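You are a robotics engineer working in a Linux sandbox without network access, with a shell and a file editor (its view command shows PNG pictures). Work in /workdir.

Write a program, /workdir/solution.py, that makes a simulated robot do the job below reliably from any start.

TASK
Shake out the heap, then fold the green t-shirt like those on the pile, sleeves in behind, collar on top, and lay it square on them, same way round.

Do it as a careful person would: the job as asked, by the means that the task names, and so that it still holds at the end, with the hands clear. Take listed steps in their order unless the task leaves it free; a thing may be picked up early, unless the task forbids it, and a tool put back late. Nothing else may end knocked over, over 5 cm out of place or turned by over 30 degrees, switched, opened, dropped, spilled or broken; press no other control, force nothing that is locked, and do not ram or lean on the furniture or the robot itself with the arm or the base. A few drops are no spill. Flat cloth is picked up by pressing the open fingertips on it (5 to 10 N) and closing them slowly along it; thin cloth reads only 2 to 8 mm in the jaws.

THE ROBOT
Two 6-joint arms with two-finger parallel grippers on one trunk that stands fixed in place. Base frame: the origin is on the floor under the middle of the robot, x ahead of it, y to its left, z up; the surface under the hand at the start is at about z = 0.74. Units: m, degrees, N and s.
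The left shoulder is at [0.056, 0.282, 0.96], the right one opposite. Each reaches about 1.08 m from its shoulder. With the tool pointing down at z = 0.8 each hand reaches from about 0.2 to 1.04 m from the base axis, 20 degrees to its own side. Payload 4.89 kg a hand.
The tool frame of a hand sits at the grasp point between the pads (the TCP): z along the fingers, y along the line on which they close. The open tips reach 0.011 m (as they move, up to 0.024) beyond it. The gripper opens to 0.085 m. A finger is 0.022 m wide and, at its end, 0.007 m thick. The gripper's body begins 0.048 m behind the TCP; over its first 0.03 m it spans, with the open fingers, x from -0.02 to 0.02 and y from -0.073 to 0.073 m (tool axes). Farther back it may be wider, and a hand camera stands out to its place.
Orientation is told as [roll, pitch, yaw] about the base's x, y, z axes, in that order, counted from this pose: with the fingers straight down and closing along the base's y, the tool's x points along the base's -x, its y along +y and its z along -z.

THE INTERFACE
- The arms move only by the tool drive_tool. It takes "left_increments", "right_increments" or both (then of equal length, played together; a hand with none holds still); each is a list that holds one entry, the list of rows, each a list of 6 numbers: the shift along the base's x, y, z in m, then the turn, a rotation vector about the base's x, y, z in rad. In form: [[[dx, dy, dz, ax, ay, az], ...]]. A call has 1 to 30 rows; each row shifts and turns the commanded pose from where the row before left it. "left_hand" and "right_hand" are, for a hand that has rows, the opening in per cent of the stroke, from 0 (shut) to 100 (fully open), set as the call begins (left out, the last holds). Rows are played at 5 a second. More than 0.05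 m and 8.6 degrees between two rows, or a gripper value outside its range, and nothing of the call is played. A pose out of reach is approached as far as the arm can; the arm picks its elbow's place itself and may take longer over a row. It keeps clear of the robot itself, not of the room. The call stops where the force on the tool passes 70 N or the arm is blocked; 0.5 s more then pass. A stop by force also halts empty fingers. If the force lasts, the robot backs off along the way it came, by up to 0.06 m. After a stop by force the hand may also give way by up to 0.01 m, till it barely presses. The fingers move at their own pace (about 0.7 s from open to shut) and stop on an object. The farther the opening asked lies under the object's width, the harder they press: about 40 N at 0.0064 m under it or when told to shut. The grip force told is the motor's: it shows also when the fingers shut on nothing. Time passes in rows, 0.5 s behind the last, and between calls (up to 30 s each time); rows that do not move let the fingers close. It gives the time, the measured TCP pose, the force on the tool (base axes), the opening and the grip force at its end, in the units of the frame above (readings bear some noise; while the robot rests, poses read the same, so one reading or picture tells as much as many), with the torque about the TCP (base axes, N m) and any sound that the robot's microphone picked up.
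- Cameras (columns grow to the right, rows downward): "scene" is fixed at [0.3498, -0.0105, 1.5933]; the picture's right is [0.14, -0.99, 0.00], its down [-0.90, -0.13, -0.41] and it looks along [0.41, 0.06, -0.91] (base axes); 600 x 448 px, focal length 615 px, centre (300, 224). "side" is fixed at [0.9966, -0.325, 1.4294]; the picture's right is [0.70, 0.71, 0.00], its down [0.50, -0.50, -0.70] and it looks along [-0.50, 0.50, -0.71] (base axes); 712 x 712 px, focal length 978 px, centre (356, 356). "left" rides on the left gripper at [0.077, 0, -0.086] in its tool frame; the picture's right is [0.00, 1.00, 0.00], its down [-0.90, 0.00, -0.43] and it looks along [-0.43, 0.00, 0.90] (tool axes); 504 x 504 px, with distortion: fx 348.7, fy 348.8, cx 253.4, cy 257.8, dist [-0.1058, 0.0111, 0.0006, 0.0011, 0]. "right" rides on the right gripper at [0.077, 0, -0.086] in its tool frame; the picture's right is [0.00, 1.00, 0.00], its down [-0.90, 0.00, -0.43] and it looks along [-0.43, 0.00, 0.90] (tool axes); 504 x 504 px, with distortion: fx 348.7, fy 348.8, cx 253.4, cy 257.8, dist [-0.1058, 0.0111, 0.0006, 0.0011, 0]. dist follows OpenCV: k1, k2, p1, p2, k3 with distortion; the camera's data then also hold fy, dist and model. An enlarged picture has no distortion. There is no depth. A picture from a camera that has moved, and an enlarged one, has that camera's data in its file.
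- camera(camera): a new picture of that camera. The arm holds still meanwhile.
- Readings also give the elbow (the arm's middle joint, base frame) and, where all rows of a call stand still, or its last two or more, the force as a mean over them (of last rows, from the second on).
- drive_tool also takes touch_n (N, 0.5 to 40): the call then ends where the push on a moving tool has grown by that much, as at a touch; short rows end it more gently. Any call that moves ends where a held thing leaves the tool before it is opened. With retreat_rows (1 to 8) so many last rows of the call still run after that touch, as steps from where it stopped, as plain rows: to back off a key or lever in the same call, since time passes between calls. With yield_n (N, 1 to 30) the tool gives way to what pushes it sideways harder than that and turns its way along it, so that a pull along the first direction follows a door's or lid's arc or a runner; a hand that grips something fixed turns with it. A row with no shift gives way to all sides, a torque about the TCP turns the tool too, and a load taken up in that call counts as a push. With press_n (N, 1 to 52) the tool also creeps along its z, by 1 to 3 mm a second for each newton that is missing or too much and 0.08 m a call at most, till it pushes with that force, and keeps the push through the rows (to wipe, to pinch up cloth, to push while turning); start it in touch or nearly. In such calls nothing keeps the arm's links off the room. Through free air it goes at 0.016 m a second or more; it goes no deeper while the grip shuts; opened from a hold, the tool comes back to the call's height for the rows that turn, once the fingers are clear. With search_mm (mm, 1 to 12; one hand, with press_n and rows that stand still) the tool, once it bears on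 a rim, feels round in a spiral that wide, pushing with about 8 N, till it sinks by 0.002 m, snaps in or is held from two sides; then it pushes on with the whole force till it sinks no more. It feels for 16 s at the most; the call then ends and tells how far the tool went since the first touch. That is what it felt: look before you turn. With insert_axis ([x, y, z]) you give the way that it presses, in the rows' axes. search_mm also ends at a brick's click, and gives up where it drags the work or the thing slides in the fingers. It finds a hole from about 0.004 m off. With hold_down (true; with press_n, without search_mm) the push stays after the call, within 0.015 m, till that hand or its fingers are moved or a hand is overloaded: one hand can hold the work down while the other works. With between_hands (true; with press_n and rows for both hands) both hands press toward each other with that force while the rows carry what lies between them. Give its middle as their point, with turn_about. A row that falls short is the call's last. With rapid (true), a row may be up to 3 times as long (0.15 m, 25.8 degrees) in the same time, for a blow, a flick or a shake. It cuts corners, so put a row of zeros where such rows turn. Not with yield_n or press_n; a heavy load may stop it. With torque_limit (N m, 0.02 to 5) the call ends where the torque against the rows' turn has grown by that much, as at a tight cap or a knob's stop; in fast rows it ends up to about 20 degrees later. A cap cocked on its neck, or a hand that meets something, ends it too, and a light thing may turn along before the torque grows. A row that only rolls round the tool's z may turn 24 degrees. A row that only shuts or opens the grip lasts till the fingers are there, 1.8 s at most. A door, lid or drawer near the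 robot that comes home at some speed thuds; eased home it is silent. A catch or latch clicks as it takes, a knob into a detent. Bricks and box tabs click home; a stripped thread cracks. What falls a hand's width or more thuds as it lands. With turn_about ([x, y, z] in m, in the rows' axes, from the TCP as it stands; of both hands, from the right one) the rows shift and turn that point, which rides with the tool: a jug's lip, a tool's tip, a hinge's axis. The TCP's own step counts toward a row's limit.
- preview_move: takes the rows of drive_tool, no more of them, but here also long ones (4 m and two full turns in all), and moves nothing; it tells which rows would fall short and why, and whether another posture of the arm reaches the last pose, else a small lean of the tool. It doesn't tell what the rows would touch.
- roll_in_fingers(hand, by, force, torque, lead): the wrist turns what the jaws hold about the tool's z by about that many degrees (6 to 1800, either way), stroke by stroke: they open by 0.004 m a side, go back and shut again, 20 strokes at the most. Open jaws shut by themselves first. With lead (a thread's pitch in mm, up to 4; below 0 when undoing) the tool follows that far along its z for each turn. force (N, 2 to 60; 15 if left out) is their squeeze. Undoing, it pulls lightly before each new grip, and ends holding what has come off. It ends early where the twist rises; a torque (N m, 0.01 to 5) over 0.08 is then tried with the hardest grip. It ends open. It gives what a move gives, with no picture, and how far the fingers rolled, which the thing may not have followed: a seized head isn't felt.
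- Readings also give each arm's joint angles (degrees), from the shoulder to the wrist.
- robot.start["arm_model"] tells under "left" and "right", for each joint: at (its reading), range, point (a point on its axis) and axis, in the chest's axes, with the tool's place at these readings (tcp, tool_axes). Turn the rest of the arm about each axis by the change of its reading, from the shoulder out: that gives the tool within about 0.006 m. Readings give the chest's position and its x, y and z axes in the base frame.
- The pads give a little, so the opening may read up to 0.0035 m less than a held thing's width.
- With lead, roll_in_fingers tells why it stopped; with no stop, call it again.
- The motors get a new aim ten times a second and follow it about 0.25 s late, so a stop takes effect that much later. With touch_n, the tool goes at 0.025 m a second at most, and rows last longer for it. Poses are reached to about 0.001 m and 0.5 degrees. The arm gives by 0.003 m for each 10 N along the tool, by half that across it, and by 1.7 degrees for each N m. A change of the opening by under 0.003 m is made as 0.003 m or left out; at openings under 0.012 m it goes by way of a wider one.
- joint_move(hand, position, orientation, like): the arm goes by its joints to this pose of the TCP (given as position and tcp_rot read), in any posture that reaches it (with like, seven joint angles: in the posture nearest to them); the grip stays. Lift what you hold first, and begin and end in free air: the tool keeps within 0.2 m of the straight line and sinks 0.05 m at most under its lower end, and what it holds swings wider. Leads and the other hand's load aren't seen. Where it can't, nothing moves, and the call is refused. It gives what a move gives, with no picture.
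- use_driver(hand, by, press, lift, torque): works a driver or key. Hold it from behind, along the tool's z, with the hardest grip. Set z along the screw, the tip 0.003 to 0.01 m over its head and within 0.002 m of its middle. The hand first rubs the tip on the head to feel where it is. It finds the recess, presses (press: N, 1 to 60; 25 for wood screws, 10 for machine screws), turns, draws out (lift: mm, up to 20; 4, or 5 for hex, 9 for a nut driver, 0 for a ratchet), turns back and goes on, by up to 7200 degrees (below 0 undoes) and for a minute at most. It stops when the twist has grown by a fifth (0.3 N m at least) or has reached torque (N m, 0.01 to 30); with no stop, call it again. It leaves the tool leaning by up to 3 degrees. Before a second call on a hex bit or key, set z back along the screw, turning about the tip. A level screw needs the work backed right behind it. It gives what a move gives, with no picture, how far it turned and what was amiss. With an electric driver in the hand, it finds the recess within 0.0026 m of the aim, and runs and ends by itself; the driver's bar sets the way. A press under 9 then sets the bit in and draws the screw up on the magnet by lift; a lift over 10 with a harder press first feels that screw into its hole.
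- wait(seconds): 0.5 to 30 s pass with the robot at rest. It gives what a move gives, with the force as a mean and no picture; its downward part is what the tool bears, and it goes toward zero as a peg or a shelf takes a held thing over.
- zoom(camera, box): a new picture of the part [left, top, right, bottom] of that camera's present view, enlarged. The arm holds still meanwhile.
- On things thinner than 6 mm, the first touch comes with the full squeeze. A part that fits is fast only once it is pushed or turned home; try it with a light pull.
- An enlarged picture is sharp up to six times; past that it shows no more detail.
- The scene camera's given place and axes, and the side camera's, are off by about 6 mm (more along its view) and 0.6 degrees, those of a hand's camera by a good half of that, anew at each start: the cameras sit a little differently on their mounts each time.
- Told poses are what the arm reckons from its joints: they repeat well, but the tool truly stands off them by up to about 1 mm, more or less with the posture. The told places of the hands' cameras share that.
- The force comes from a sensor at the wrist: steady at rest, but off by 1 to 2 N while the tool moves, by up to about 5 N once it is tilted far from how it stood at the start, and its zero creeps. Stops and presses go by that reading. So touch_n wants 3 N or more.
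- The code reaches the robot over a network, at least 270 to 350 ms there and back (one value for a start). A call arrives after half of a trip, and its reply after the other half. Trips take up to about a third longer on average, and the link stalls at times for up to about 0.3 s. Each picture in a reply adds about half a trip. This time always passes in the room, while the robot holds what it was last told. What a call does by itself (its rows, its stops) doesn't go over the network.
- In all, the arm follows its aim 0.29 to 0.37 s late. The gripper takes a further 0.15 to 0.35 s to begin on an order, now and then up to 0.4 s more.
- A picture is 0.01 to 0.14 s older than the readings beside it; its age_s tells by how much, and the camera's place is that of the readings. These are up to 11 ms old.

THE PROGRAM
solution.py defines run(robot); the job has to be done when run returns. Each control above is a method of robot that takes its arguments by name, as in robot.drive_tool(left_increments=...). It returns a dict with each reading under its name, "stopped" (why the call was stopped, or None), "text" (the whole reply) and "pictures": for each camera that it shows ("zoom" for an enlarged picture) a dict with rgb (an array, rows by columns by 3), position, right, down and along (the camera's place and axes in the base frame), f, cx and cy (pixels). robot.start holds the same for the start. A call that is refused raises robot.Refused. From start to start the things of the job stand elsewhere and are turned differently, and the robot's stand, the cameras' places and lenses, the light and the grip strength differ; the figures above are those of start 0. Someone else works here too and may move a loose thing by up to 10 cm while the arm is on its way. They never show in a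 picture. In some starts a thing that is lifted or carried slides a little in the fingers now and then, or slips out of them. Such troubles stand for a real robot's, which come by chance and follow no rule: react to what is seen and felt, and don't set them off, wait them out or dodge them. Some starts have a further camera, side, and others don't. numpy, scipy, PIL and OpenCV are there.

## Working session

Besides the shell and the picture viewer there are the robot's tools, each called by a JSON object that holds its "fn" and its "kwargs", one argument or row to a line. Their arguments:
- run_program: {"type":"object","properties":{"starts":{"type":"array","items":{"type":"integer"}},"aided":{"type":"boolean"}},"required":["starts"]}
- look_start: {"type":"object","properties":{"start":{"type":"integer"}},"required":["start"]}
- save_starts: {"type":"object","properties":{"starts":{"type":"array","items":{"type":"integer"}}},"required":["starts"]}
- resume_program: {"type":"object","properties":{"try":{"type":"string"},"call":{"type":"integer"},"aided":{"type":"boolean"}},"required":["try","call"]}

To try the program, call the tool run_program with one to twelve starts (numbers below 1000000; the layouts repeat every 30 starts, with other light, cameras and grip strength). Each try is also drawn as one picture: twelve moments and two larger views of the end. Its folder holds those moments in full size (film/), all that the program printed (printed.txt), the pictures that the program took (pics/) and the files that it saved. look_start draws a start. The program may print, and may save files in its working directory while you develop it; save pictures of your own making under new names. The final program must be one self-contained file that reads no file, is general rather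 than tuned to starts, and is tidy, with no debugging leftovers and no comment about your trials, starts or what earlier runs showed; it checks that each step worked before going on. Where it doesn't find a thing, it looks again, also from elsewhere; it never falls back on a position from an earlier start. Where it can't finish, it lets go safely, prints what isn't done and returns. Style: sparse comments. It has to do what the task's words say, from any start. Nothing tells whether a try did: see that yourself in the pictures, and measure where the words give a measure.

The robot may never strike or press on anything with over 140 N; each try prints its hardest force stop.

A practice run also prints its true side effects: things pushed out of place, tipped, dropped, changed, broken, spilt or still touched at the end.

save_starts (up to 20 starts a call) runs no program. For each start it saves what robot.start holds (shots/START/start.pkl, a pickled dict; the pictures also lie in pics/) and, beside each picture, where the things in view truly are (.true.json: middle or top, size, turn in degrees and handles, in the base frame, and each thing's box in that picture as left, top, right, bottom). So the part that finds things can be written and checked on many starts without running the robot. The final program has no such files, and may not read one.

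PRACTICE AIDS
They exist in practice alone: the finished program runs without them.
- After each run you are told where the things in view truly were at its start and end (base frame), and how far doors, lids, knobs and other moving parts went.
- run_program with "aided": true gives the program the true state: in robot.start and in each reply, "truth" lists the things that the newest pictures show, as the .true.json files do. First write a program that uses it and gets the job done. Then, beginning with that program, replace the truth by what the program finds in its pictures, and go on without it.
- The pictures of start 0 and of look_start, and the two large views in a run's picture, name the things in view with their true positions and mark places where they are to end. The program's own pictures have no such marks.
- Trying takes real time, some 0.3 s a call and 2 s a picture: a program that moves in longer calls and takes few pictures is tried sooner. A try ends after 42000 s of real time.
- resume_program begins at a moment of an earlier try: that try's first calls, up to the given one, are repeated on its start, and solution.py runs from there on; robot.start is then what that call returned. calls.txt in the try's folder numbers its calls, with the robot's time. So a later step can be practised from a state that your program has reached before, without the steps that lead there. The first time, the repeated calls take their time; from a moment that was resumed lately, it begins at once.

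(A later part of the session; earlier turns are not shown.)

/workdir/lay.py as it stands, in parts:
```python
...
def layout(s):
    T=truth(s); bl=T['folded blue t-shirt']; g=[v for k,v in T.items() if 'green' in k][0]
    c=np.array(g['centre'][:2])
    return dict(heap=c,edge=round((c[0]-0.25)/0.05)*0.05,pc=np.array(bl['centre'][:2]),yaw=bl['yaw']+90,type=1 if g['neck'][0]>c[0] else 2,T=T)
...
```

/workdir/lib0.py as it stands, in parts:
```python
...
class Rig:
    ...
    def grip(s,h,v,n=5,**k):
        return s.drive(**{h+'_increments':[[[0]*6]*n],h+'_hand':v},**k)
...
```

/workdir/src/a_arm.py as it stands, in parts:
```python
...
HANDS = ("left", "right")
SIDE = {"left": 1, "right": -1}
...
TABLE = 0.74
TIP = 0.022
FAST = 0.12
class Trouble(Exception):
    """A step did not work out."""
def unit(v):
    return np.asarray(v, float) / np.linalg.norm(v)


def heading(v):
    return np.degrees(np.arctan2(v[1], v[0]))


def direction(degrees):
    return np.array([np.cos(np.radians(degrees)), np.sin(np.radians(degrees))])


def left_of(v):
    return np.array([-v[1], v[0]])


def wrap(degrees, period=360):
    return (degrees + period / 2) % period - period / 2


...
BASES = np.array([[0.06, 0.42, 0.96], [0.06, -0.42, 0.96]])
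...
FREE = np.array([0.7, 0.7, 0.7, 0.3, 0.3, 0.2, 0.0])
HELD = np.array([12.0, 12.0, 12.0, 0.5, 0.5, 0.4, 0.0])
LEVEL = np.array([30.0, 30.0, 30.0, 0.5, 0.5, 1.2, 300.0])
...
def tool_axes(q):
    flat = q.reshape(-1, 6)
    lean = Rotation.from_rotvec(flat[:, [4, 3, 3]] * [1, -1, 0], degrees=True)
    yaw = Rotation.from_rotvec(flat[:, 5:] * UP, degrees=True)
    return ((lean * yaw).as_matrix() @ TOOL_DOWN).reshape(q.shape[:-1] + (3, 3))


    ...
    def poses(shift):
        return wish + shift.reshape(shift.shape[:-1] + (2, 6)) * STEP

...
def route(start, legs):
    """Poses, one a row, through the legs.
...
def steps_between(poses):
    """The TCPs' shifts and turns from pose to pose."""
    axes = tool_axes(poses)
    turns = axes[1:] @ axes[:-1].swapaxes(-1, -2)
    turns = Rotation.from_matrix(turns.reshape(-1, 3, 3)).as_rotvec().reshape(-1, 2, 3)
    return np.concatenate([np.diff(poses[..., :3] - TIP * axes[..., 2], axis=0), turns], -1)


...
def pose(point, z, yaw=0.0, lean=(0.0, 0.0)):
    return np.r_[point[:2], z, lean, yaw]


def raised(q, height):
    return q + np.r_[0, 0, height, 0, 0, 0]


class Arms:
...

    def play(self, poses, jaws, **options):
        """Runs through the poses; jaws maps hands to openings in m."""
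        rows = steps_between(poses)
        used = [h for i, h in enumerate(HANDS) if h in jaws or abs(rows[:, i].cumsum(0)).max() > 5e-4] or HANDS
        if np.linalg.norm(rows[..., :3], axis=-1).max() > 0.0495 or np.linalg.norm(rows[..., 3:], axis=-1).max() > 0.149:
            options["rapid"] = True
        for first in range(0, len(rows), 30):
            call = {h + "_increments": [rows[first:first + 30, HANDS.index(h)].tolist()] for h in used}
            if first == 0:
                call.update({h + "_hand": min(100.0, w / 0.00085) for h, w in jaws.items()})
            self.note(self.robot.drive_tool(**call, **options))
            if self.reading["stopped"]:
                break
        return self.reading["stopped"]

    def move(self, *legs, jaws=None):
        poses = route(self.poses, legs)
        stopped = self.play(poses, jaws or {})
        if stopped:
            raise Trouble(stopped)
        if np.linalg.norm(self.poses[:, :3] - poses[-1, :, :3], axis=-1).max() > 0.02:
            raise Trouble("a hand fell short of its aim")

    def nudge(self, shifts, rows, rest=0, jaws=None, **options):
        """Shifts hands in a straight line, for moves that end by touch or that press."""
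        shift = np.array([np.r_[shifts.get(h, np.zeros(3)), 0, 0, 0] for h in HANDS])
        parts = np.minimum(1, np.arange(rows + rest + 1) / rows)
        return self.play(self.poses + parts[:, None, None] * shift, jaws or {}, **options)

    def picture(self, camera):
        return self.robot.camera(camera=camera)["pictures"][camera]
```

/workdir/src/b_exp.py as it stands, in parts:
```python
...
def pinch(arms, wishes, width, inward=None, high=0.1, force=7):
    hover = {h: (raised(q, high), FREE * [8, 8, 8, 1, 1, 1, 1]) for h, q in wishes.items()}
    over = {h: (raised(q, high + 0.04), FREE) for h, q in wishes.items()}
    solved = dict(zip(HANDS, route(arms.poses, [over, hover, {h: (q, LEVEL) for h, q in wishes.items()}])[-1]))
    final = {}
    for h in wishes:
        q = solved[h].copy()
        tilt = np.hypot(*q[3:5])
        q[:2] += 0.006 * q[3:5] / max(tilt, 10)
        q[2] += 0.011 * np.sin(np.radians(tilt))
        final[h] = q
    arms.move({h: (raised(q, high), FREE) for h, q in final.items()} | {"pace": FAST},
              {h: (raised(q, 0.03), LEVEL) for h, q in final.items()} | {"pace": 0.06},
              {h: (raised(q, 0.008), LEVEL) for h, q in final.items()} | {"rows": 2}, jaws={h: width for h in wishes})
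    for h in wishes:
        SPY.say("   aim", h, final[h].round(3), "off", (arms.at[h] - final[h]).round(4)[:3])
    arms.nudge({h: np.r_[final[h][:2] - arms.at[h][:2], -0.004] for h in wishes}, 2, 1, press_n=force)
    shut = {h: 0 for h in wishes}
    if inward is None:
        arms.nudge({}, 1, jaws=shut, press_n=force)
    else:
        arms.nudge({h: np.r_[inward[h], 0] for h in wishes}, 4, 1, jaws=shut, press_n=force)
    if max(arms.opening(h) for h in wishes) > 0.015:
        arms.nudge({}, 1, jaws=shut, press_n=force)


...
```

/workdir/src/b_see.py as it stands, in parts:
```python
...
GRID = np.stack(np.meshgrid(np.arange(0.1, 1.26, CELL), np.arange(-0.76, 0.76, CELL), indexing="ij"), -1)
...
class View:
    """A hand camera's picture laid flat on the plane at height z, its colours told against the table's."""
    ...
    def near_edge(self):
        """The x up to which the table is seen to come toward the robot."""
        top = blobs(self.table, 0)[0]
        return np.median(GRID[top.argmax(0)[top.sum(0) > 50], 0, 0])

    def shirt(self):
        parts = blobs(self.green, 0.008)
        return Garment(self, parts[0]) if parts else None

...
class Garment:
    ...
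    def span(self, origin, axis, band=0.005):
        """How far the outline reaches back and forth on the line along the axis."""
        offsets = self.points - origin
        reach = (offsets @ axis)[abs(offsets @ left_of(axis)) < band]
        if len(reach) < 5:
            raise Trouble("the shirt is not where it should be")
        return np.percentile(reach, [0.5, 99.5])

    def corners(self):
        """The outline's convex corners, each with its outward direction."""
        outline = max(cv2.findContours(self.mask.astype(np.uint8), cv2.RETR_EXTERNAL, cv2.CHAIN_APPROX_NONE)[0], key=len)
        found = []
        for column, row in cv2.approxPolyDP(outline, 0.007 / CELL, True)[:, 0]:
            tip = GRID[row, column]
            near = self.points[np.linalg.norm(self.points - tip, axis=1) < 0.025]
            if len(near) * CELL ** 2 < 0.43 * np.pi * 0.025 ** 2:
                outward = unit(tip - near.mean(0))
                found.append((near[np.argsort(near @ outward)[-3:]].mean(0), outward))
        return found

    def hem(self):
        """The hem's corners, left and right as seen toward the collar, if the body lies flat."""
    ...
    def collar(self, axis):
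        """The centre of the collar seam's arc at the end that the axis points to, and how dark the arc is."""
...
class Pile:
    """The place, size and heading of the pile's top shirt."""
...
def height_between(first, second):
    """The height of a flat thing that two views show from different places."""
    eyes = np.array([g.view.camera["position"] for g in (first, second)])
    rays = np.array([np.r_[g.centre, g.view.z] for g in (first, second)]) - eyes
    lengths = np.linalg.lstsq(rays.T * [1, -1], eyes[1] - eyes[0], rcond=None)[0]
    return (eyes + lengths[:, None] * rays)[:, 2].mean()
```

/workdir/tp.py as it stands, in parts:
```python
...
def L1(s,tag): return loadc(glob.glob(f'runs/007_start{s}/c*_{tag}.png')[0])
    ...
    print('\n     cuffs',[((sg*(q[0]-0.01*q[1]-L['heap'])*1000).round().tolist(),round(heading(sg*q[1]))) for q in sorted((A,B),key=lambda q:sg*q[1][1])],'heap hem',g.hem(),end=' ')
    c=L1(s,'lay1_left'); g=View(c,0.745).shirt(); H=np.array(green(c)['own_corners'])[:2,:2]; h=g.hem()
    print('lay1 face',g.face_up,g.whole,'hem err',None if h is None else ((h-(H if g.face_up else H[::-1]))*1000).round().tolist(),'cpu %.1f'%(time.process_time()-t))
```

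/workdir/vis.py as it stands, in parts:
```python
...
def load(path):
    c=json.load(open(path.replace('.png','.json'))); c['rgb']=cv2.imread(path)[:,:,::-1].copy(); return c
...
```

View /workdir/pics/v.png

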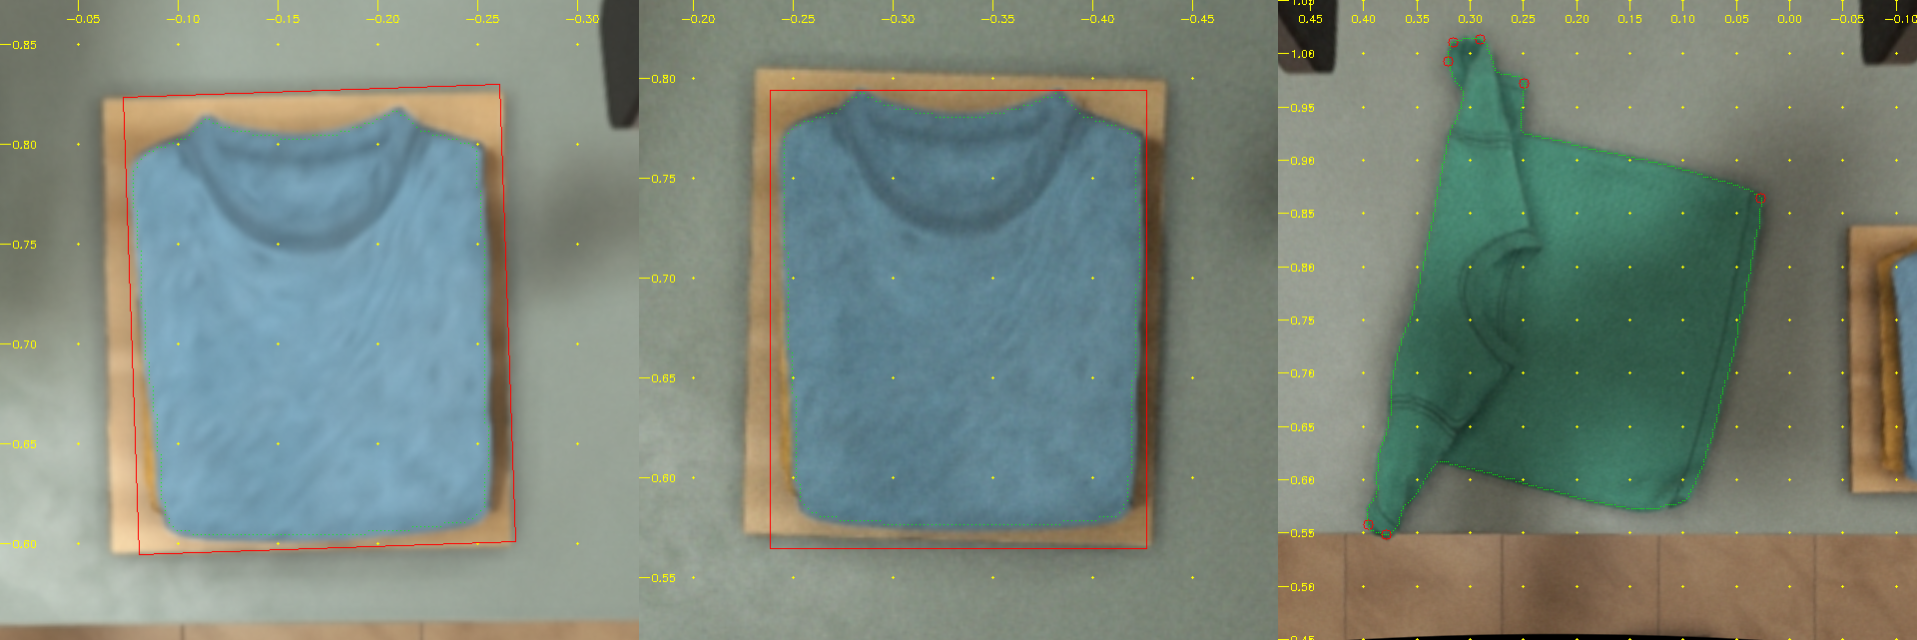

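```bash
cd /workdir; sed -i 's/< 0.43 \* np.pi/< 0.47 * np.pi/' src/b_see.py; cat > t4.py <<'E'
from tp import *
import re
for s in (0,2,21,9,11,12,16,23):
    print(s,[l.strip()[:110] for l in open(f'runs/007_start{s}/log.txt')][:1], View(L1(s,'lay1_left'),0.745).shirt().hem() is not None)
    for tag,z in (('lay2_left',0.746),('fold1_left',0.748),('fold-1_left',0.75),('top_right',0.808)):
        c=L1(s,tag); g=View(c,z).shirt(); P=GRID[g.mask&~g.cloth].mean(0); u=direction(lay.layout(s)['yaw']) if z>0.8 else np.array([1.0,0])
        C,d=g.collar(u); u=unit(C-P); 
        sp=g.span(C,u,0.06); o=' %-11s C %s dark %.3f head %5.1f CP %.3f ends %s |'%(tag,C.round(3),d,heading(u),np.linalg.norm(C-P),(sp*1000).round())
        for l in ((0.03,0.07,0.13,0.2,0.28,0.35) if z<0.8 else (0.03,0.07,0.11,0.15,0.18)):
            try: a=g.span(C-l*u,left_of(u)); o+=' %3.0f/%3.0f'%(a[1]*1000,-a[0]*1000)
            except Trouble: pass
        print(o)
E
python3 t4.py
```

```text
0 ['0 (0.028, 0, 0.04, 0.13, 35, 0.03, 0.018, 30)'] True
 lay2_left   C [0.856 0.081] dark 0.039 head   1.4 CP 0.178 ends [-396.   -7.] | 118/124 183/199 214/178 152/158 150/152 148/146
 fold1_left  C [0.86  0.098] dark 0.039 head   2.4 CP 0.179 ends [-402.   -9.] |  83/116  85/198  87/179  90/156  93/151 102/142
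 fold-1_left C [0.858 0.083] dark 0.036 head  -0.3 CP 0.180 ends [-400.   -8.] |  87/105  89/105  93/ 99  92/ 96  98/ 94  95/103
 top_right   C [ 0.736 -0.217] dark 0.027 head  15.3 CP 0.175 ends [-231.  -15.] |  73/ 76 122/128 113/120 104/118  94/112
2 ['2 (0.038, 0, 0.03, 0.17, 35, 0.05, 0.018, 0)'] True
 lay2_left   C [0.856 0.019] dark 0.039 head   4.0 CP 0.182 ends [-390.   -3.] | 114/123 180/207 223/233 149/156 150/152 149/145
 fold1_left  C [0.86  0.026] dark 0.037 head   3.7 CP 0.183 ends [-396.   -6.] |  90/115  90/200  92/235  93/156  92/153  97/148
 fold-1_left C [0.864 0.016] dark 0.031 head   2.2 CP 0.183 ends [-394.  -10.] |  89/ 97  92/ 96  93/ 93  93/ 91  90/ 94  95/ 93
 top_right   C [ 0.734 -0.351] dark 0.036 head  16.7 CP 0.175 ends [-231.  -12.] |  87/103 103/107 108/102 102/ 98  92/ 96
21 ['21 (0.038, 0.06, 0.03, 0.17, 20, 0.04, 0.026, 0)'] True
 lay2_left   C [0.932 0.172] dark 0.037 head  -1.6 CP 0.180 ends [-384.   -6.] | 116/127 184/180 197/169 153/156 150/154 140/142
 fold1_left  C [0.936 0.187] dark 0.037 head   0.7 CP 0.181 ends [-389.   -9.] |  93/118  99/181  96/170  97/155 102/152 141/144
 fold-1_left C [0.936 0.176] dark 0.035 head   0.1 CP 0.178 ends [-384.  -10.] |  94/ 96 102/ 98 100/ 96 105/ 94 105/ 87 144/115
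 top_right   C [ 0.793 -0.196] dark 0.013 head  -9.3 CP 0.126 ends [-197.   27.] | 122/ 86 116/ 92 126/ 97 105/ 98  93/ 81
9 ['9 (0.028, 0.04, 0.04, 0.2, 20, 0.05, 0.018, 30)'] True
 lay2_left   C [0.892 0.056] dark 0.034 head   0.8 CP 0.184 ends [-422.   -5.] | 143/123 184/191 177/184 161/157 162/154 161/151
 fold1_left  C [0.894 0.075] dark 0.038 head   1.0 CP 0.185 ends [-424.   -5.] | 105/127 106/198  99/201  94/160  96/156  93/153
 fold-1_left C [0.892 0.06 ] dark 0.037 head  -0.5 CP 0.183 ends [-422.   -2.] | 112/ 95 112/ 96 103/ 93 101/ 95 100/102  95/109
 top_right   C [ 0.725 -0.257] dark 0.033 head  12.7 CP 0.177 ends [-229.   -5.] |  90/100 106/115 111/101 105/100 101/ 99
11 ['11 (0.028, 0.085, 0.03, 0.17, 35, 0.03, 0.018, 50)'] True
 lay2_left   C [1.036 0.177] dark 0.035 head  -1.0 CP 0.186 ends [-407.   -1.] | 142/127 174/194 175/193 159/157 160/154 161/153
 fold1_left  C [1.036 0.186] dark 0.037 head  -1.6 CP 0.184 ends [-400.   -2.] | 105/131 104/195 102/204  98/158 102/156 102/156
 fold-1_left C [1.036 0.174] dark 0.039 head  -2.0 CP 0.183 ends [-401.   -4.] | 109/ 94 110/ 94 106/ 88 103/ 89 104/ 92 104/ 94
 top_right   C [ 0.856 -0.191] dark 0.007 head -15.8 CP 0.160 ends [-225.   11.] | 116/ 57 150/ 66 147/ 77 125/ 91 107/ 85
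12 ['12 (0.038, 0, 0.03, 0.2, 35, 0.04, 0.018, 50)'] True
 lay2_left   C [0.895 0.041] dark 0.036 head   1.2 CP 0.186 ends [-425.   -1.] | 139/124 177/183 181/191 161/161 161/157 160/155
 fold1_left  C [0.893 0.05 ] dark 0.035 head   0.9 CP 0.184 ends [-422.   -0.] | 118/124 119/189 108/195 105/159 106/156 103/153/workdir/t4.py:6: RuntimeWarning: Mean of empty slice.
  c=L1(s,tag); g=View(c,z).shirt(); P=GRID[g.mask&~g.cloth].mean(0); u=direction(lay.layout(s)['yaw']) if z>0.8 else np.array([1.0,0])
numpy/_core/_methods.py:136: RuntimeWarning: invalid value encountered in divide
  ret = um.true_divide(
Traceback (most recent call last):
  File "/workdir/t4.py", line 8, in <module>
    sp=g.span(C,u,0.06); o=' %-11s C %s dark %.3f head %5.1f CP %.3f ends %s |'%(tag,C.round(3),d,heading(u),np.linalg.norm(C-P),(sp*1000).round())
  File "<string>", line 390, in span
tp.Trouble: the shirt is not where it should be
```

```bash
cd /workdir; python3 - <<'E'
import glob,pickle,lay,numpy as np,re
for d in sorted(glob.glob('runs/00[4-7]*')):
    s=int(d.split('start')[1]); L=lay.layout(s); m=0
    for f in sorted(glob.glob(d+'/c*.pkl')):
        for x in pickle.load(open(f,'rb')).get('truth') or []:
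            if 'blue' in x['name']: m=max(m,np.linalg.norm(np.array(x['centre'][:2])-L['pc']))
    t=open(d+'/log.txt').read(); own=re.findall(r'neck (\[.*?\])',t)[:6]
    g=[v for k,v in L['T'].items() if 'green' in k][0]
    print(d[5:],'pile %.3f'%m,'neck',[round(float(np.linalg.norm(np.array(eval(o))[:2]-g['neck'][:2])),3) for o in own[:4]],len(re.findall('left the tool',t)),end=' || ')
E
grep -h "left the tool" -B4 -A2 runs/006*/log.txt | cut -c1-330; cat runs/007_start9/calls.txt | head -14 | cut -c1-200
```

```text
2 cuff_pr  t=3.9 r=111 | [0.791, 0.272, 0.765] F[0.1, 0.0, 9.5] op42.4 | [0.893, 0.072, 0.769] F[-1.3, 0.3, 1.7] op42.1 
       own [[0.774, 0.175, 0.741], [0.846, 0.184, 0.741], [0.902, 0.082, 0.741], [0.798, 0.256, 0.74]] neck [0.937, 0.157, 0.745] open 0.2 top 0.85
3 cuff_sh  t=6.7 r=393 | [0.791, 0.272, 0.768] F[1.7, 0.3, 6.2] op2.3 | [0.895, 0.072, 0.768] F[-2.0, 0.6, 5.5] op0.0 
       own [[0.774, 0.175, 0.741], [0.846, 0.183, 0.741], [0.906, 0.079, 0.741], [0.788, 0.266, 0.74]] neck [0.938, 0.159, 0.745] open 0.21 top 0.848
4 lift     t=8.2 r=507 | [0.789, 0.272, 0.865] F[0.2, -0.7, -0.8] op2.3 | [0.893, 0.069, 0.864] F[-0.5, 0.0, 0.2] op0.0 STOP stopped in row 4 (right hand): the held thing left the tool; the commanded 
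       own [[0.773, 0.175, 0.741], [0.846, 0.183, 0.742], [0.907, 0.079, 0.741], [0.786, 0.266, 0.831]] neck [0.938, 0.169, 0.745] open 0.21 top 0.853
5 stretch  t=11.6 r=684 | [0.799, 0.331, 0.865] F[0.1, -0.6, -0.5] op2.3 | [0.883, 0.011, 0.865] F[-1.1, 0.8, 0.5] op0.0 
1 1.8 s drive_tool
2 2.1 s camera
3 2.7 s camera
4 4.6 s drive_tool
5 4.9 s camera
6 5.4 s camera
7 8.2 s drive_tool
8 9.8 s drive_tool
9 11.6 s drive_tool
10 13.9 s drive_tool
11 16.9 s drive_tool
12 21.1 s drive_tool
13 24.1 s drive_tool
14 27.2 s drive_toolTraceback (most recent call last):
  File "<stdin>", line 7, in <module>
FileNotFoundError: [Errno 2] No such file or directory: 'runs/004_start0/log.txt'
```

```bash
cd /workdir; python3 - <<'E'
import glob,pickle,lay,numpy as np,re
for d in sorted(glob.glob('runs/00[5-7]*')):
    s=int(d.split('start')[1]); L=lay.layout(s); m=0
    for f in sorted(glob.glob(d+'/c*.pkl')):
        for x in pickle.load(open(f,'rb')).get('truth') or []:
            if 'blue' in x['name']: m=max(m,np.linalg.norm(np.array(x['centre'][:2])-L['pc']))
    t=open(d+'/log.txt').read(); own=re.findall(r'neck (\[.*?\])',t)[:6]
    g=[v for k,v in L['T'].items() if 'green' in k][0]
    print(d[5:],'pile %.3f'%m,'neck',[round(float(np.linalg.norm(np.array(eval(o))[:2]-g['neck'][:2])),3) for o in own[:2]],len(re.findall('left the tool',t)),end=' || ')
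E
```

```text
005_start0 pile 0.000 neck [0.0, 0.0] 0 || 005_start10 pile 0.000 neck [0.0, 0.0] 0 || 005_start12 pile 0.000 neck [0.0, 0.0] 0 || 005_start14 pile 0.000 neck [0.0, 0.0] 0 || 005_start15 pile 0.000 neck [0.0, 0.0] 0 || 005_start2 pile 0.000 neck [0.0, 0.0] 0 || 005_start25 pile 0.000 neck [0.0, 0.0] 0 || 005_start27 pile 0.000 neck [0.0, 0.0] 0 || 005_start29 pile 0.000 neck [0.0, 0.0] 0 || 005_start4 pile 0.000 neck [0.0, 0.001] 0 || 005_start7 pile 0.000 neck [0.0, 0.0] 0 || 005_start9 pile 0.000 neck [0.0, 0.0] 0 || 006_start0 pile 0.000 neck [0.0, 0.0] 0 || 006_start1 pile 0.000 neck [0.0, 0.0] 0 || 006_start11 pile 0.000 neck [0.0, 0.0] 0 || 006_start12 pile 0.000 neck [0.0, 0.0] 0 || 006_start16 pile 0.000 neck [0.0, 0.0] 0 || 006_start2 pile 0.000 neck [0.0, 0.0] 0 || 006_start23 pile 0.000 neck [0.0, 0.0] 0 || 006_start26 pile 0.000 neck [0.0, 0.0] 0 || 006_start3 pile 0.000 neck [0.0, 0.0] 1 || 006_start4 pile 0.000 neck [0.0, 0.0] 0 || 006_start5 pile 0.000 neck [0.0, 0.0] 0 || 006_start9 pile 0.000 neck [0.0, 0.0] 0 || 007_start0 pile 0.000 neck [0.0, 0.0] 0 || 007_start1 pile 0.000 neck [0.0, 0.0] 0 || 007_start11 pile 0.000 neck [0.0, 0.0] 0 || 007_start12 pile 0.000 neck [0.0, 0.0] 0 || 007_start16 pile 0.000 neck [0.0, 0.0] 0 || 007_start2 pile 0.000 neck [0.0, 0.0] 0 || 007_start21 pile 0.000 neck [0.0, 0.0] 0 || 007_start23 pile 0.000 neck [0.0, 0.0] 0 || 007_start3 pile 0.000 neck [0.0, 0.0] 0 || 007_start5 pile 0.000 neck [0.0, 0.0] 0 || 007_start8 pile 0.000 neck [0.0, 0.0] 0 || 007_start9 pile 0.000 neck [0.0, 0.0] 0 || 
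```

```bash
cd /workdir; cat > src/c_job.py <<'E'


# ---- Handling ----

PARK = {"left": pose([0.5, 0.42], 1.05), "right": pose([0.5, -0.33], 1.05)}
SEARCH = np.array([[0.66, 0.14], [0.62, -0.28], [0.42, 0.1], [0.4, -0.35], [0.85, 0.2], [0.82, -0.25], [0.65, 0.42]])
UPRIGHT = FREE * [8, 8, 8, 1, 1, 1, 1]
OPEN = 0.085
EMPTY = 0.001
STRIP_SAVING = 0.006
FOLD_INSET = 0.03
FOLD_OPENING = 0.05
FOLD_SHORT = 0.003
TUCK_HEIGHT = 0.15
TUCK_TILT = 25


def look_pose(hand, spot, z, height):
    """Puts the hand's camera over the spot, as far as the arm reaches, and aims it there."""
    base = BASES[HANDS.index(hand)]
    reach = np.sqrt(0.78 ** 2 - (z + height + 0.156 - base[2]) ** 2) + 0.03
    out = spot - [0.03, 0] - base[:2]
    eye = base[:2] + out * min(1, reach / np.linalg.norm(out))
    q = pose(eye, z + height, 0, np.degrees(np.arctan((spot - eye) / height)) - [12.5, 0])
    q[:3] += tool_axes(q) @ [-0.077, 0, 0.086 + TIP]
    return q


def closing_yaw(closing, near=10):
    return near + wrap(heading(closing) - 90 - near, 180)


def reach_along(hand, start, axis, limit):
    """How far from the start a hand gets along the axis within that distance of its base."""
    offset = start - BASES[HANDS.index(hand), :2]
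    return np.sqrt(max(0, limit ** 2 - (offset @ left_of(axis)) ** 2)) - offset @ axis


class Hold:
    """Both hands on the cloth, moved as one: turned about the vertical and tilted forward."""

    def __init__(self, arms, splay=0):
        left, right = arms.poses
        self.at, self.z = (left[:2] + right[:2]) / 2, (left[2] + right[2]) / 2
        self.width, self.turn = np.linalg.norm(left[:2] - right[:2]), wrap(heading(left - right) - 90)
        self.tilt, self.splay, self.yaws = 0, splay, arms.poses[:, 5] - self.turn

    def state(self):
        return np.r_[self.at, self.z, self.width, self.turn, self.tilt]

    def to(self, pace=0.047, rows=0, **goal):
        """The legs that lead to the changed state."""
        begin = self.state()
        vars(self).update(goal)
        count = max(1, int(np.ceil(abs(self.turn - begin[4]) / 20)))
        timing = {"rows": rows / count} if rows else {"pace": pace}
        legs = []
        for x, y, z, width, turn, tilt in np.linspace(begin, self.state(), count + 1)[1:]:
            across = {h: SIDE[h] * direction(turn + 90) for h in HANDS}
            legs.append(timing | {h: (pose([x, y] + width / 2 * across[h], z, yaw + turn,
                                           tilt * direction(turn) - self.splay * across[h]), HELD)
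                                  for h, yaw in zip(HANDS, self.yaws)})
        return legs


class Job:
    def __init__(self, robot):
        self.arms = Arms(robot)
        self.spot = SEARCH[0]
        self.edge = self.pile = None
        self.shakes = 0

    def look(self, hand, spot, z, height):
        other = HANDS[hand == "left"]
        self.arms.move({hand: (look_pose(hand, spot, z, height), FREE), other: (PARK[other], FREE), "pace": FAST},
                       jaws={hand: OPEN})
        return View(self.arms.picture(hand), z)

    def find(self, hand, pick, guess, z, height):
        """Looks, from other places too, till the thing is seen whole."""
        for spot in (guess, *sorted(SEARCH, key=lambda s: np.linalg.norm(s - guess))):
            for _ in range(3):
                thing = pick(self.look(hand, spot, z, height))
                if thing is None:
                    break
                if thing.whole and np.linalg.norm(thing.centre - spot) < 0.12:
                    return thing
                spot, height = thing.centre, min(0.6, height + 0.05)
        raise Trouble("the %s is not to be seen" % pick.__name__)

    def find_shirt(self, z=TABLE + 0.006, height=0.56):
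        shirt = self.find("left", View.shirt, self.spot, z, height)
        self.spot = shirt.centre
        return shirt

    def survey(self):
        """Measures the pile and the table's near edge."""
        top = self.find("right", View.pile, SEARCH[1], TABLE + 0.04, 0.55)
        self.edge = top.view.near_edge()
        views = [self.look("right", top.centre + [0, shift], top.view.z, 0.42) for shift in (-0.08, 0.08)]
        tops = [view.pile() for view in views]
        if not all(t is not None and t.whole for t in tops):
            raise Trouble("the pile is not to be seen whole")
        z = height_between(*tops)
        if not TABLE + 0.005 < z < TABLE + 0.15:
            raise Trouble("the pile moved while it was measured")
        self.pile = Pile(View(views[1].camera, z).pile())

    def clear_of_pile(self):
        """The y from which the table is free to the left of the pile and its board."""
        pile = self.pile
        return pile.centre[1] + abs(pile.axis) @ [pile.width / 2 + 0.03, pile.length / 2 + 0.02]

    def pinch(self, wishes, opening, shirt=None, gather=None, least=EMPTY, force=7, high=0.1):
        """Pinches the cloth with each hand at its pose; with a shirt given, first sees that it has not moved."""
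        arms = self.arms
        way = [{h: (raised(q, high + 0.04), FREE) for h, q in wishes.items()},
               {h: (raised(q, high), UPRIGHT) for h, q in wishes.items()}, {h: (q, LEVEL) for h, q in wishes.items()}]
        aims = dict(zip(HANDS, route(arms.poses, way)[-1]))
        for hand, q in aims.items():
            if np.linalg.norm(q[:3] - wishes[hand][:3]) > 0.008:
                raise Trouble("the %s hand cannot reach the cloth" % hand)
            tilt = np.hypot(*q[3:5])
            q[:3] += np.r_[0.006 * q[3:5] / max(tilt, 10), 0.011 * np.sin(np.radians(tilt))]
        approach = [{h: (raised(q, high), FREE) for h, q in aims.items()} | {"pace": FAST}]
        if shirt is not None:
            arms.move(approach.pop(), jaws={h: opening for h in HANDS})
            for hand, q in aims.items():
                view = View(arms.picture(hand), shirt.view.z)
                near = view.seen & (np.linalg.norm(GRID - q[:2], axis=-1) < 0.05)
                if (view.green != shirt.cloth)[near].sum() > 0.3 * near.sum():
                    raise Trouble("the shirt has been moved")
        for attempt in range(3):
            arms.move(*approach, {h: (raised(q, 0.03), LEVEL) for h, q in aims.items()} | {"pace": 0.06},
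                      {h: (raised(q, 0.008), LEVEL) for h, q in aims.items()} | {"rows": 2},
                      jaws={h: opening + 0.008 * attempt for h in aims})
            arms.nudge({h: np.r_[q[:2] - arms.at[h][:2], -0.004] for h, q in aims.items()}, 2, 1, aims, press_n=force)
            shut = {h: 0 for h in aims}
            if gather:
                arms.nudge({h: np.r_[gather[h], 0] for h in aims}, 4, 1, jaws=shut, press_n=force)
            if max(arms.opening(h) for h in aims) > 0.015:
                arms.nudge({}, 1, jaws=shut, press_n=force)
            aims = {h: q for h, q in aims.items() if arms.opening(h) < (least if attempt == 0 else EMPTY)}
            if not aims:
                return
            approach = [{"rows": 3}]
        raise Trouble("the fingers do not get hold of the cloth")

    def carry(self, *legs):
        self.arms.move(*legs)
        if min(self.arms.opening(h) for h in HANDS) < EMPTY:
            raise Trouble("the cloth slipped out of the fingers")

    def let_go(self, opening, back=0.0):
        """Opens the hands and takes them out of the cloth, first back along the fingers."""
        out = {h: raised(q, 0.02 if back else 0.07) - np.r_[back * tool_axes(q)[:, 2], 0, 0, 0]
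               for h, q in self.arms.at.items()}
        self.arms.move({"rows": 3}, {h: (q, HELD) for h, q in out.items()},
                       {h: (raised(q, 0.1), FREE * [3, 3, 3, 1, 1, 1, 1]) for h, q in out.items()} | {"pace": FAST},
                       jaws={h: opening for h in HANDS})

    def stretch(self, hold):
        """Draws the hands apart till the cloth between them is taut."""
        arms, across = self.arms, np.r_[direction(hold.turn + 90), 0]

        def tension():
            return np.subtract(arms.reading["right_ft_force"], arms.reading["left_ft_force"]) @ across / 2

        slack = tension()
        for _ in range(3):
            room = (0.58 - np.linalg.norm(arms.at["left"][:3] - arms.at["right"][:3])) / 2
            if room < 0.005 or tension() > slack + 1.8:
                break
            arms.nudge({h: SIDE[h] * room * across for h in HANDS}, int(room / 0.01) + 1, touch_n=3.5)
            if min(arms.opening(h) for h in HANDS) < EMPTY:
                raise Trouble("the cloth slipped out of the fingers")
        hold.width = np.linalg.norm(arms.at["left"][:3] - arms.at["right"][:3]) - 0.012

    def cuff_grips(self, shirt, hem):
        """Two far ends of the cloth, each with the way the fingers are to close."""
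        if hem is not None:
            across = unit(hem[0] - hem[1])
            reach = shirt.points @ across
            cuts = (reach.max() - 0.025, reach.min() + 0.025)
            return [(shirt.points[abs(reach - cut) < 0.004].mean(0), left_of(across)) for cut in cuts]
        pairs = sorted(itertools.combinations(shirt.corners(), 2), key=lambda p: -np.linalg.norm(p[0][0] - p[1][0]))
        if not pairs:
            raise Trouble("the heap shows no corner to take")
        return [(tip - 0.006 * outward, outward) for tip, outward in pairs[0]]

    def shake_out(self, shirt, hem):
        """Takes the shirt by its cuffs, shakes it and draws it out on the table, face up if its face is known."""
        arms = self.arms
        left, right = sorted(self.cuff_grips(shirt, hem), key=lambda grip: -grip[0] @ direction(50))
        faces_robot = hem is not None and ((left[0] - right[0]) @ (hem[0] - hem[1]) > 0) == shirt.face_up
        near = 10 + 0.8 * wrap(heading(left[0] - right[0]) - 90) * (hem is not None)
        self.pinch({h: pose(point, TABLE + 0.003, closing_yaw(closing, near))
                    for h, (point, closing) in zip(HANDS, (left, right))}, 0.042, shirt, high=0.16)
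        free = self.clear_of_pile()
        if faces_robot:
            start, turn, way = np.array([max(self.edge + 0.05, 0.5), max(free + 0.27, 0.02)]), 0, direction(0)
        else:
            start, turn, way = np.array([max(self.edge + 0.19, 0.66), max(free + 0.08, 0.02)]), -100, direction(80)
        hold = Hold(arms)
        self.carry(*hold.to(z=0.85), *hold.to(0.07, z=1.0, turn=0.7 * hold.turn),
                   *hold.to(0.07, at=np.array([min(start[0], 0.7), max(start[1], free + 0.1)]), z=1.12, turn=-10))
        self.stretch(hold)
        taut, legs = hold.width, []
        for _ in range(2):
            legs += hold.to(rows=1, z=1.19, width=taut) + [{"rows": 1}]
            legs += hold.to(rows=1, z=1.09, width=taut - 0.05) + [{"rows": 1}]
        self.carry(*legs, *hold.to(rows=4 + abs(turn + 10) / 22, at=start, turn=turn, width=taut - 0.04))
        self.shakes += 1
        self.carry(*[leg for run, z in ((0.01, 1.04), (0.31, 0.765)) for leg in hold.to(at=start + run * way, z=z)])
        self.spot = start + 0.17 * way
        self.let_go(0.045)

    def spread(self, shirt, hem):
        """Takes the shirt by its hem's corners and lays it flat, the collar away from the robot."""
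        across = unit(hem[0] - hem[1])
        axis, opening = -left_of(across), 0.034
        self.pinch({h: pose(corner - SIDE[h] * (opening / 2 - 0.002) * across + 0.007 * axis, TABLE + 0.003, heading(axis))
                    for h, corner in zip(HANDS, hem)}, opening, shirt,
                   gather={h: -SIDE[h] * (opening / 2 - 0.003) * across for h in HANDS})
        hold, pile = Hold(self.arms), self.pile
        near = max(self.edge + 0.025, 0.48)
        y = max(self.clear_of_pile() + (0.2 if pile.centre[0] < near + 0.145 else 0.24), 0.0)
        far = near + min(0.36, reach_along("right", np.array([near, y - hold.width / 2]), direction(0), 1.01))
        self.carry(*hold.to(at=hold.at + 0.02 * axis, z=0.84),
                   *hold.to(0.07, at=hold.at + 0.06 * axis, z=1.0, turn=0.85 * hold.turn),
                   *hold.to(0.07, at=(3 * hold.at + [far - 0.18, y]) / 4, z=1.15, turn=0.75 * hold.turn, tilt=9),
                   *hold.to(0.07, at=np.array([far - 0.18, y]), z=1.19, turn=0, tilt=35), {"rows": 3})
        # The swing throws the collar out beyond the hands' reach.
        swing = ((far, 1.19, 3), (far, 1.165, 1), (far - 0.03, 1.08, 1), (far - 0.1, 0.99, 1))
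        self.carry(*[leg for x, z, rows in swing for leg in hold.to(rows=rows, at=np.array([x, y]), z=z)],
                   *hold.to(0.07, at=np.array([near + 0.12, y]), z=0.86, tilt=31),
                   *hold.to(at=np.array([near + 0.03, y]), z=0.775, tilt=26),
                   *hold.to(0.03, at=np.array([near, y]), z=0.757, tilt=25))
        self.spot = np.array([near + 0.21, y])
        self.let_go(0.04, back=0.03)

    def tuck(self, shirt, shoulder, waist, side):
        """Folds the side beyond the line from shoulder to waist under the shirt, sleeve and all."""
        axis = unit(shoulder - waist)
        outward = side * left_of(axis)
        low, high = shirt.span(waist, axis, 0.01)
        low = max(low + 0.009, (self.edge + 0.012 - waist[0]) / axis[0])
        self.pinch({"left": pose(waist + (high - 0.014) * axis, TABLE + 0.003, heading(axis)),
                    "right": pose(waist + low * axis, TABLE + 0.003, heading(axis))}, 0.036)
        grips = dict(self.arms.at)

        def leg(inward, height, tilt, pace):
            return {h: (pose(q[:2] - inward * outward, TABLE + height, q[5], q[3:5] - tilt * outward), HELD)
                    for h, q in grips.items()} | {"pace": pace}

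        top, tilt = TUCK_HEIGHT, TUCK_TILT
        self.carry(leg(0.02, 0.05, 0, 0.047), leg(0.12, top, 0, 0.047), {"rows": 2}, leg(0.09, top - 0.02, 0.3 * tilt, 0.035),
                   leg(0.04, 0.055, 0.85 * tilt, 0.035), leg(-0.003, 0.012 + 0.0002 * tilt, tilt, 0.02))
        self.let_go(0.028, back=0.035)

    def fold_sides(self, shirt, hem):
        """Folds both sides under, which leaves a strip as wide as the pile."""
        axis, half = -left_of(unit(hem[0] - hem[1])), self.pile.width / 2 - STRIP_SAVING
        waist = hem.mean(0) + 0.05 * axis
        body = np.ptp(shirt.span(waist, left_of(axis))) / 2
        for side in (1, -1):
            collar = shirt.collar(axis)[0]
            edges = shirt.span(waist, left_of(axis))
            waist = waist + (edges[0] + body) * left_of(axis)
            axis = unit(collar - waist)
            offset = (half - 0.004 if side > 0 else -half) * left_of(axis)
            self.tuck(shirt, collar + offset, waist + offset, side)
            shirt = self.find_shirt(TABLE + 0.009)
        return shirt, axis

    def stack(self, strip, axis):
        """Picks the strip up where it is to fold, so that it doubles, and lays it on the pile."""
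        arms = self.arms
        self.pile = pile = Pile(self.find("right", View.pile, self.pile.centre, self.pile.z, 0.42))
        collar = strip.collar(axis)[0]
        fold = collar - (pile.length - FOLD_SHORT) * axis
        edges = strip.span(fold, left_of(axis))
        fold = fold + edges.mean() * left_of(axis)
        axis = unit(collar - fold)
        across = {h: SIDE[h] * left_of(axis) for h in HANDS}
        self.pinch({h: pose(fold + (np.ptp(edges) / 2 - FOLD_INSET) * across[h], TABLE + 0.007,
                            heading(axis) - 90 * SIDE[h], -8 * across[h]) for h in HANDS},
                   FOLD_OPENING, strip, least=0.005, force=8)
        hold = Hold(arms, splay=8)
        near = pile.centre - pile.length / 2 * pile.axis
        far = min(pile.length + 0.02, reach_along("left", near + hold.width / 2 * left_of(pile.axis), pile.axis, 1.04))
        tilt = np.clip(300 * (np.linalg.norm(near - BASES[1, :2]) - 0.28), 0, 30)
        self.carry(*hold.to(at=hold.at + 0.005 * axis, z=0.8), *hold.to(at=hold.at + 0.01 * axis, z=0.95),
                   *hold.to(z=pile.z + 0.25, tilt=10),
                   *hold.to(at=near + far * pile.axis, z=pile.z + 0.24, turn=heading(pile.axis), tilt=min(25, tilt + 10)),
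                   {"rows": 2})
        self.carry(*hold.to(0.03, at=near + (far - 0.005) * pile.axis, z=pile.z + 0.2),
                   *hold.to(0.03, at=near + (far - 0.04) * pile.axis, z=pile.z + 0.172),
                   *hold.to(0.035, at=near + 0.045 * pile.axis, z=pile.z + 0.058, tilt=0.9 * tilt),
                   *hold.to(0.02, at=near + 0.008 * pile.axis, z=pile.z + 0.034, tilt=tilt))
        self.let_go(0.03 if tilt > 20 else 0.055, back=0.04)

    def is_spread(self, shirt, hem):
        axis = -left_of(unit(hem[0] - hem[1]))
        collar, darkness = shirt.collar(axis)
        return axis[0] > 0.95 and darkness > 0.02 and (collar - hem.mean(0)) @ axis > 1.28 * np.linalg.norm(hem[0] - hem[1])

    def do(self):
        self.survey()
        for _ in range(6):
            shirt = self.find_shirt()
            hem = shirt.hem()
            if hem is None or not shirt.face_up or not self.shakes:
                self.shake_out(shirt, hem)
            elif not self.is_spread(shirt, hem):
                self.spread(shirt, hem)
            else:
                self.stack(*self.fold_sides(shirt, hem))
                return


def run(robot):
    job = Job(robot)
    job.do()
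    return job
E
python3 - <<'E'
import re
p='/workdir/src/a_arm.py'; t=open(p).read()
t=t.replace('''    def play(self, poses, jaws, **options):
        """Runs through the poses; jaws maps hands to openings in m."""
        rows = steps_between(poses)
        used = [h for i, h in enumerate(HANDS) if h in jaws or abs(rows[:, i].cumsum(0)).max() > 5e-4] or HANDS
''','''    def play(self, poses, jaws, **options):
        """Runs through the poses; jaws maps hands to openings in m."""
        rows = steps_between(poses)
        used = [h for i, h in enumerate(HANDS) if h in jaws or abs(rows[:, i].cumsum(0)).max() > 5e-4] or HANDS
''')
open(p,'w').write(t)
p='/workdir/src/c_job.py'; t=open(p).read()
t=t.replace("2, 1, aims, press_n=force)","2, 1, press_n=force)")
open(p,'w').write(t)
E
cat keys.py | head -c 600; cat runs/007_start9/log.txt | sed -n 1,12p | cut -c1-700
```

```text
KEYS={0: (0.6692, 0.27, 1.0439, 0.693, -0.2273, 0.9358), 1: (0.6854, 0.3949, 0.9653, 0.6565, -0.1828, 0.9584), 2: (0.5496, 0.1107, 0.9918, 0.6344, -0.4135, 0.9359), 3: (0.6294, 0.4137, 0.9557, 0.5445, -0.1337, 0.9684), 4: (0.5497, 0.2497, 0.982, 0.5997, -0.2771, 0.9567), 5: (0.5483, 0.1168, 0.9694, 0.6679, -0.4193, 1.0091), 6: (0.59, 0.1704, 0.9981, 0.5813, -0.2516, 1.0349), 7: (0.5694, 0.2992, 0.9638, 0.6756, -0.2421, 0.9986), 8: (0.575, 0.2085, 0.9686, 0.5181, -0.3154, 0.9719), 9: (0.5779, 0.1837, 1.0227, 0.5711, -0.2482, 1.009), 10: (0.6173, 0.2802, 0.9733, 0.6349, -0.2912, 1.0369), 11: (0.9 (0.028, 0.04, 0.04, 0.2, 20, 0.05, 0.018, 30)
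1  n=3 t=1.8 r=5 | [0.599, 0.16, 1.27, -11, -1, 0] F[0.0, 1.2, 0.9] op85.2 | [0.559, -0.28, 1.27, -12, 0, 0] F[-0.4, 0.4, 0.0] op85.2  left joints allow a turn about the tool's z of: [180.0, -160.0] right joints allow a turn about the tool's z of: [170.0, -170.0] 
      own [[0.776, 0.065, 0.741], [0.704, 0.056, 0.741], [0.648, 0.159, 0.741], [0.752, -0.016, 0.741]] neck [0.613, 0.083, 0.745] open 0.2 top 0.851
2 cam c01_survey_left 
      own [[0.776, 0.065, 0.741], [0.704, 0.056, 0.741], [0.648, 0.159, 0.741], [0.752, -0.016, 0.741]] neck [0.613, 0.083, 0.745] open 0.2 top 0.851
3 cam c02_survey_right 
      own [[0.776, 0.065, 0.741], [0.704, 0.056, 0.741], [0.648, 0.159, 0.741], [0.752, -0.016, 0.741]] neck [0.613, 0.083, 0.745] open 0.2 top 0.851
4  n=2 t=4.6 r=15 | [0.677, 0.081, 1.12, -14, 0, 0] F[0.0, 0.7, 0.9] op85.2 | [0.599, -0.285, 1.099, -14, 0, 0] F[-0.1, 0.7, -0.1] op85.2  left joints allow a turn about the tool's z of: [190.0, -160.0] right joints allow a turn about the tool's z of: [170.0, -170.0] 
      own [[0.776, 0.065, 0.741], [0.704, 0.056, 0.741], [0.648, 0.159, 0.741], [0.752, -0.016, 0.741]] neck [0.613, 0.083, 0.745] open 0.2 top 0.851
5 cam c03_close_left 
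      own [[0.776, 0.065, 0.741], [0.704, 0.056, 0.741], [0.648, 0.159, 0.741], [0.752, -0.016, 0.741]] neck [0.613, 0.083, 0.745] open 0.2 top 0.851
6 cam c04_close_right 
```

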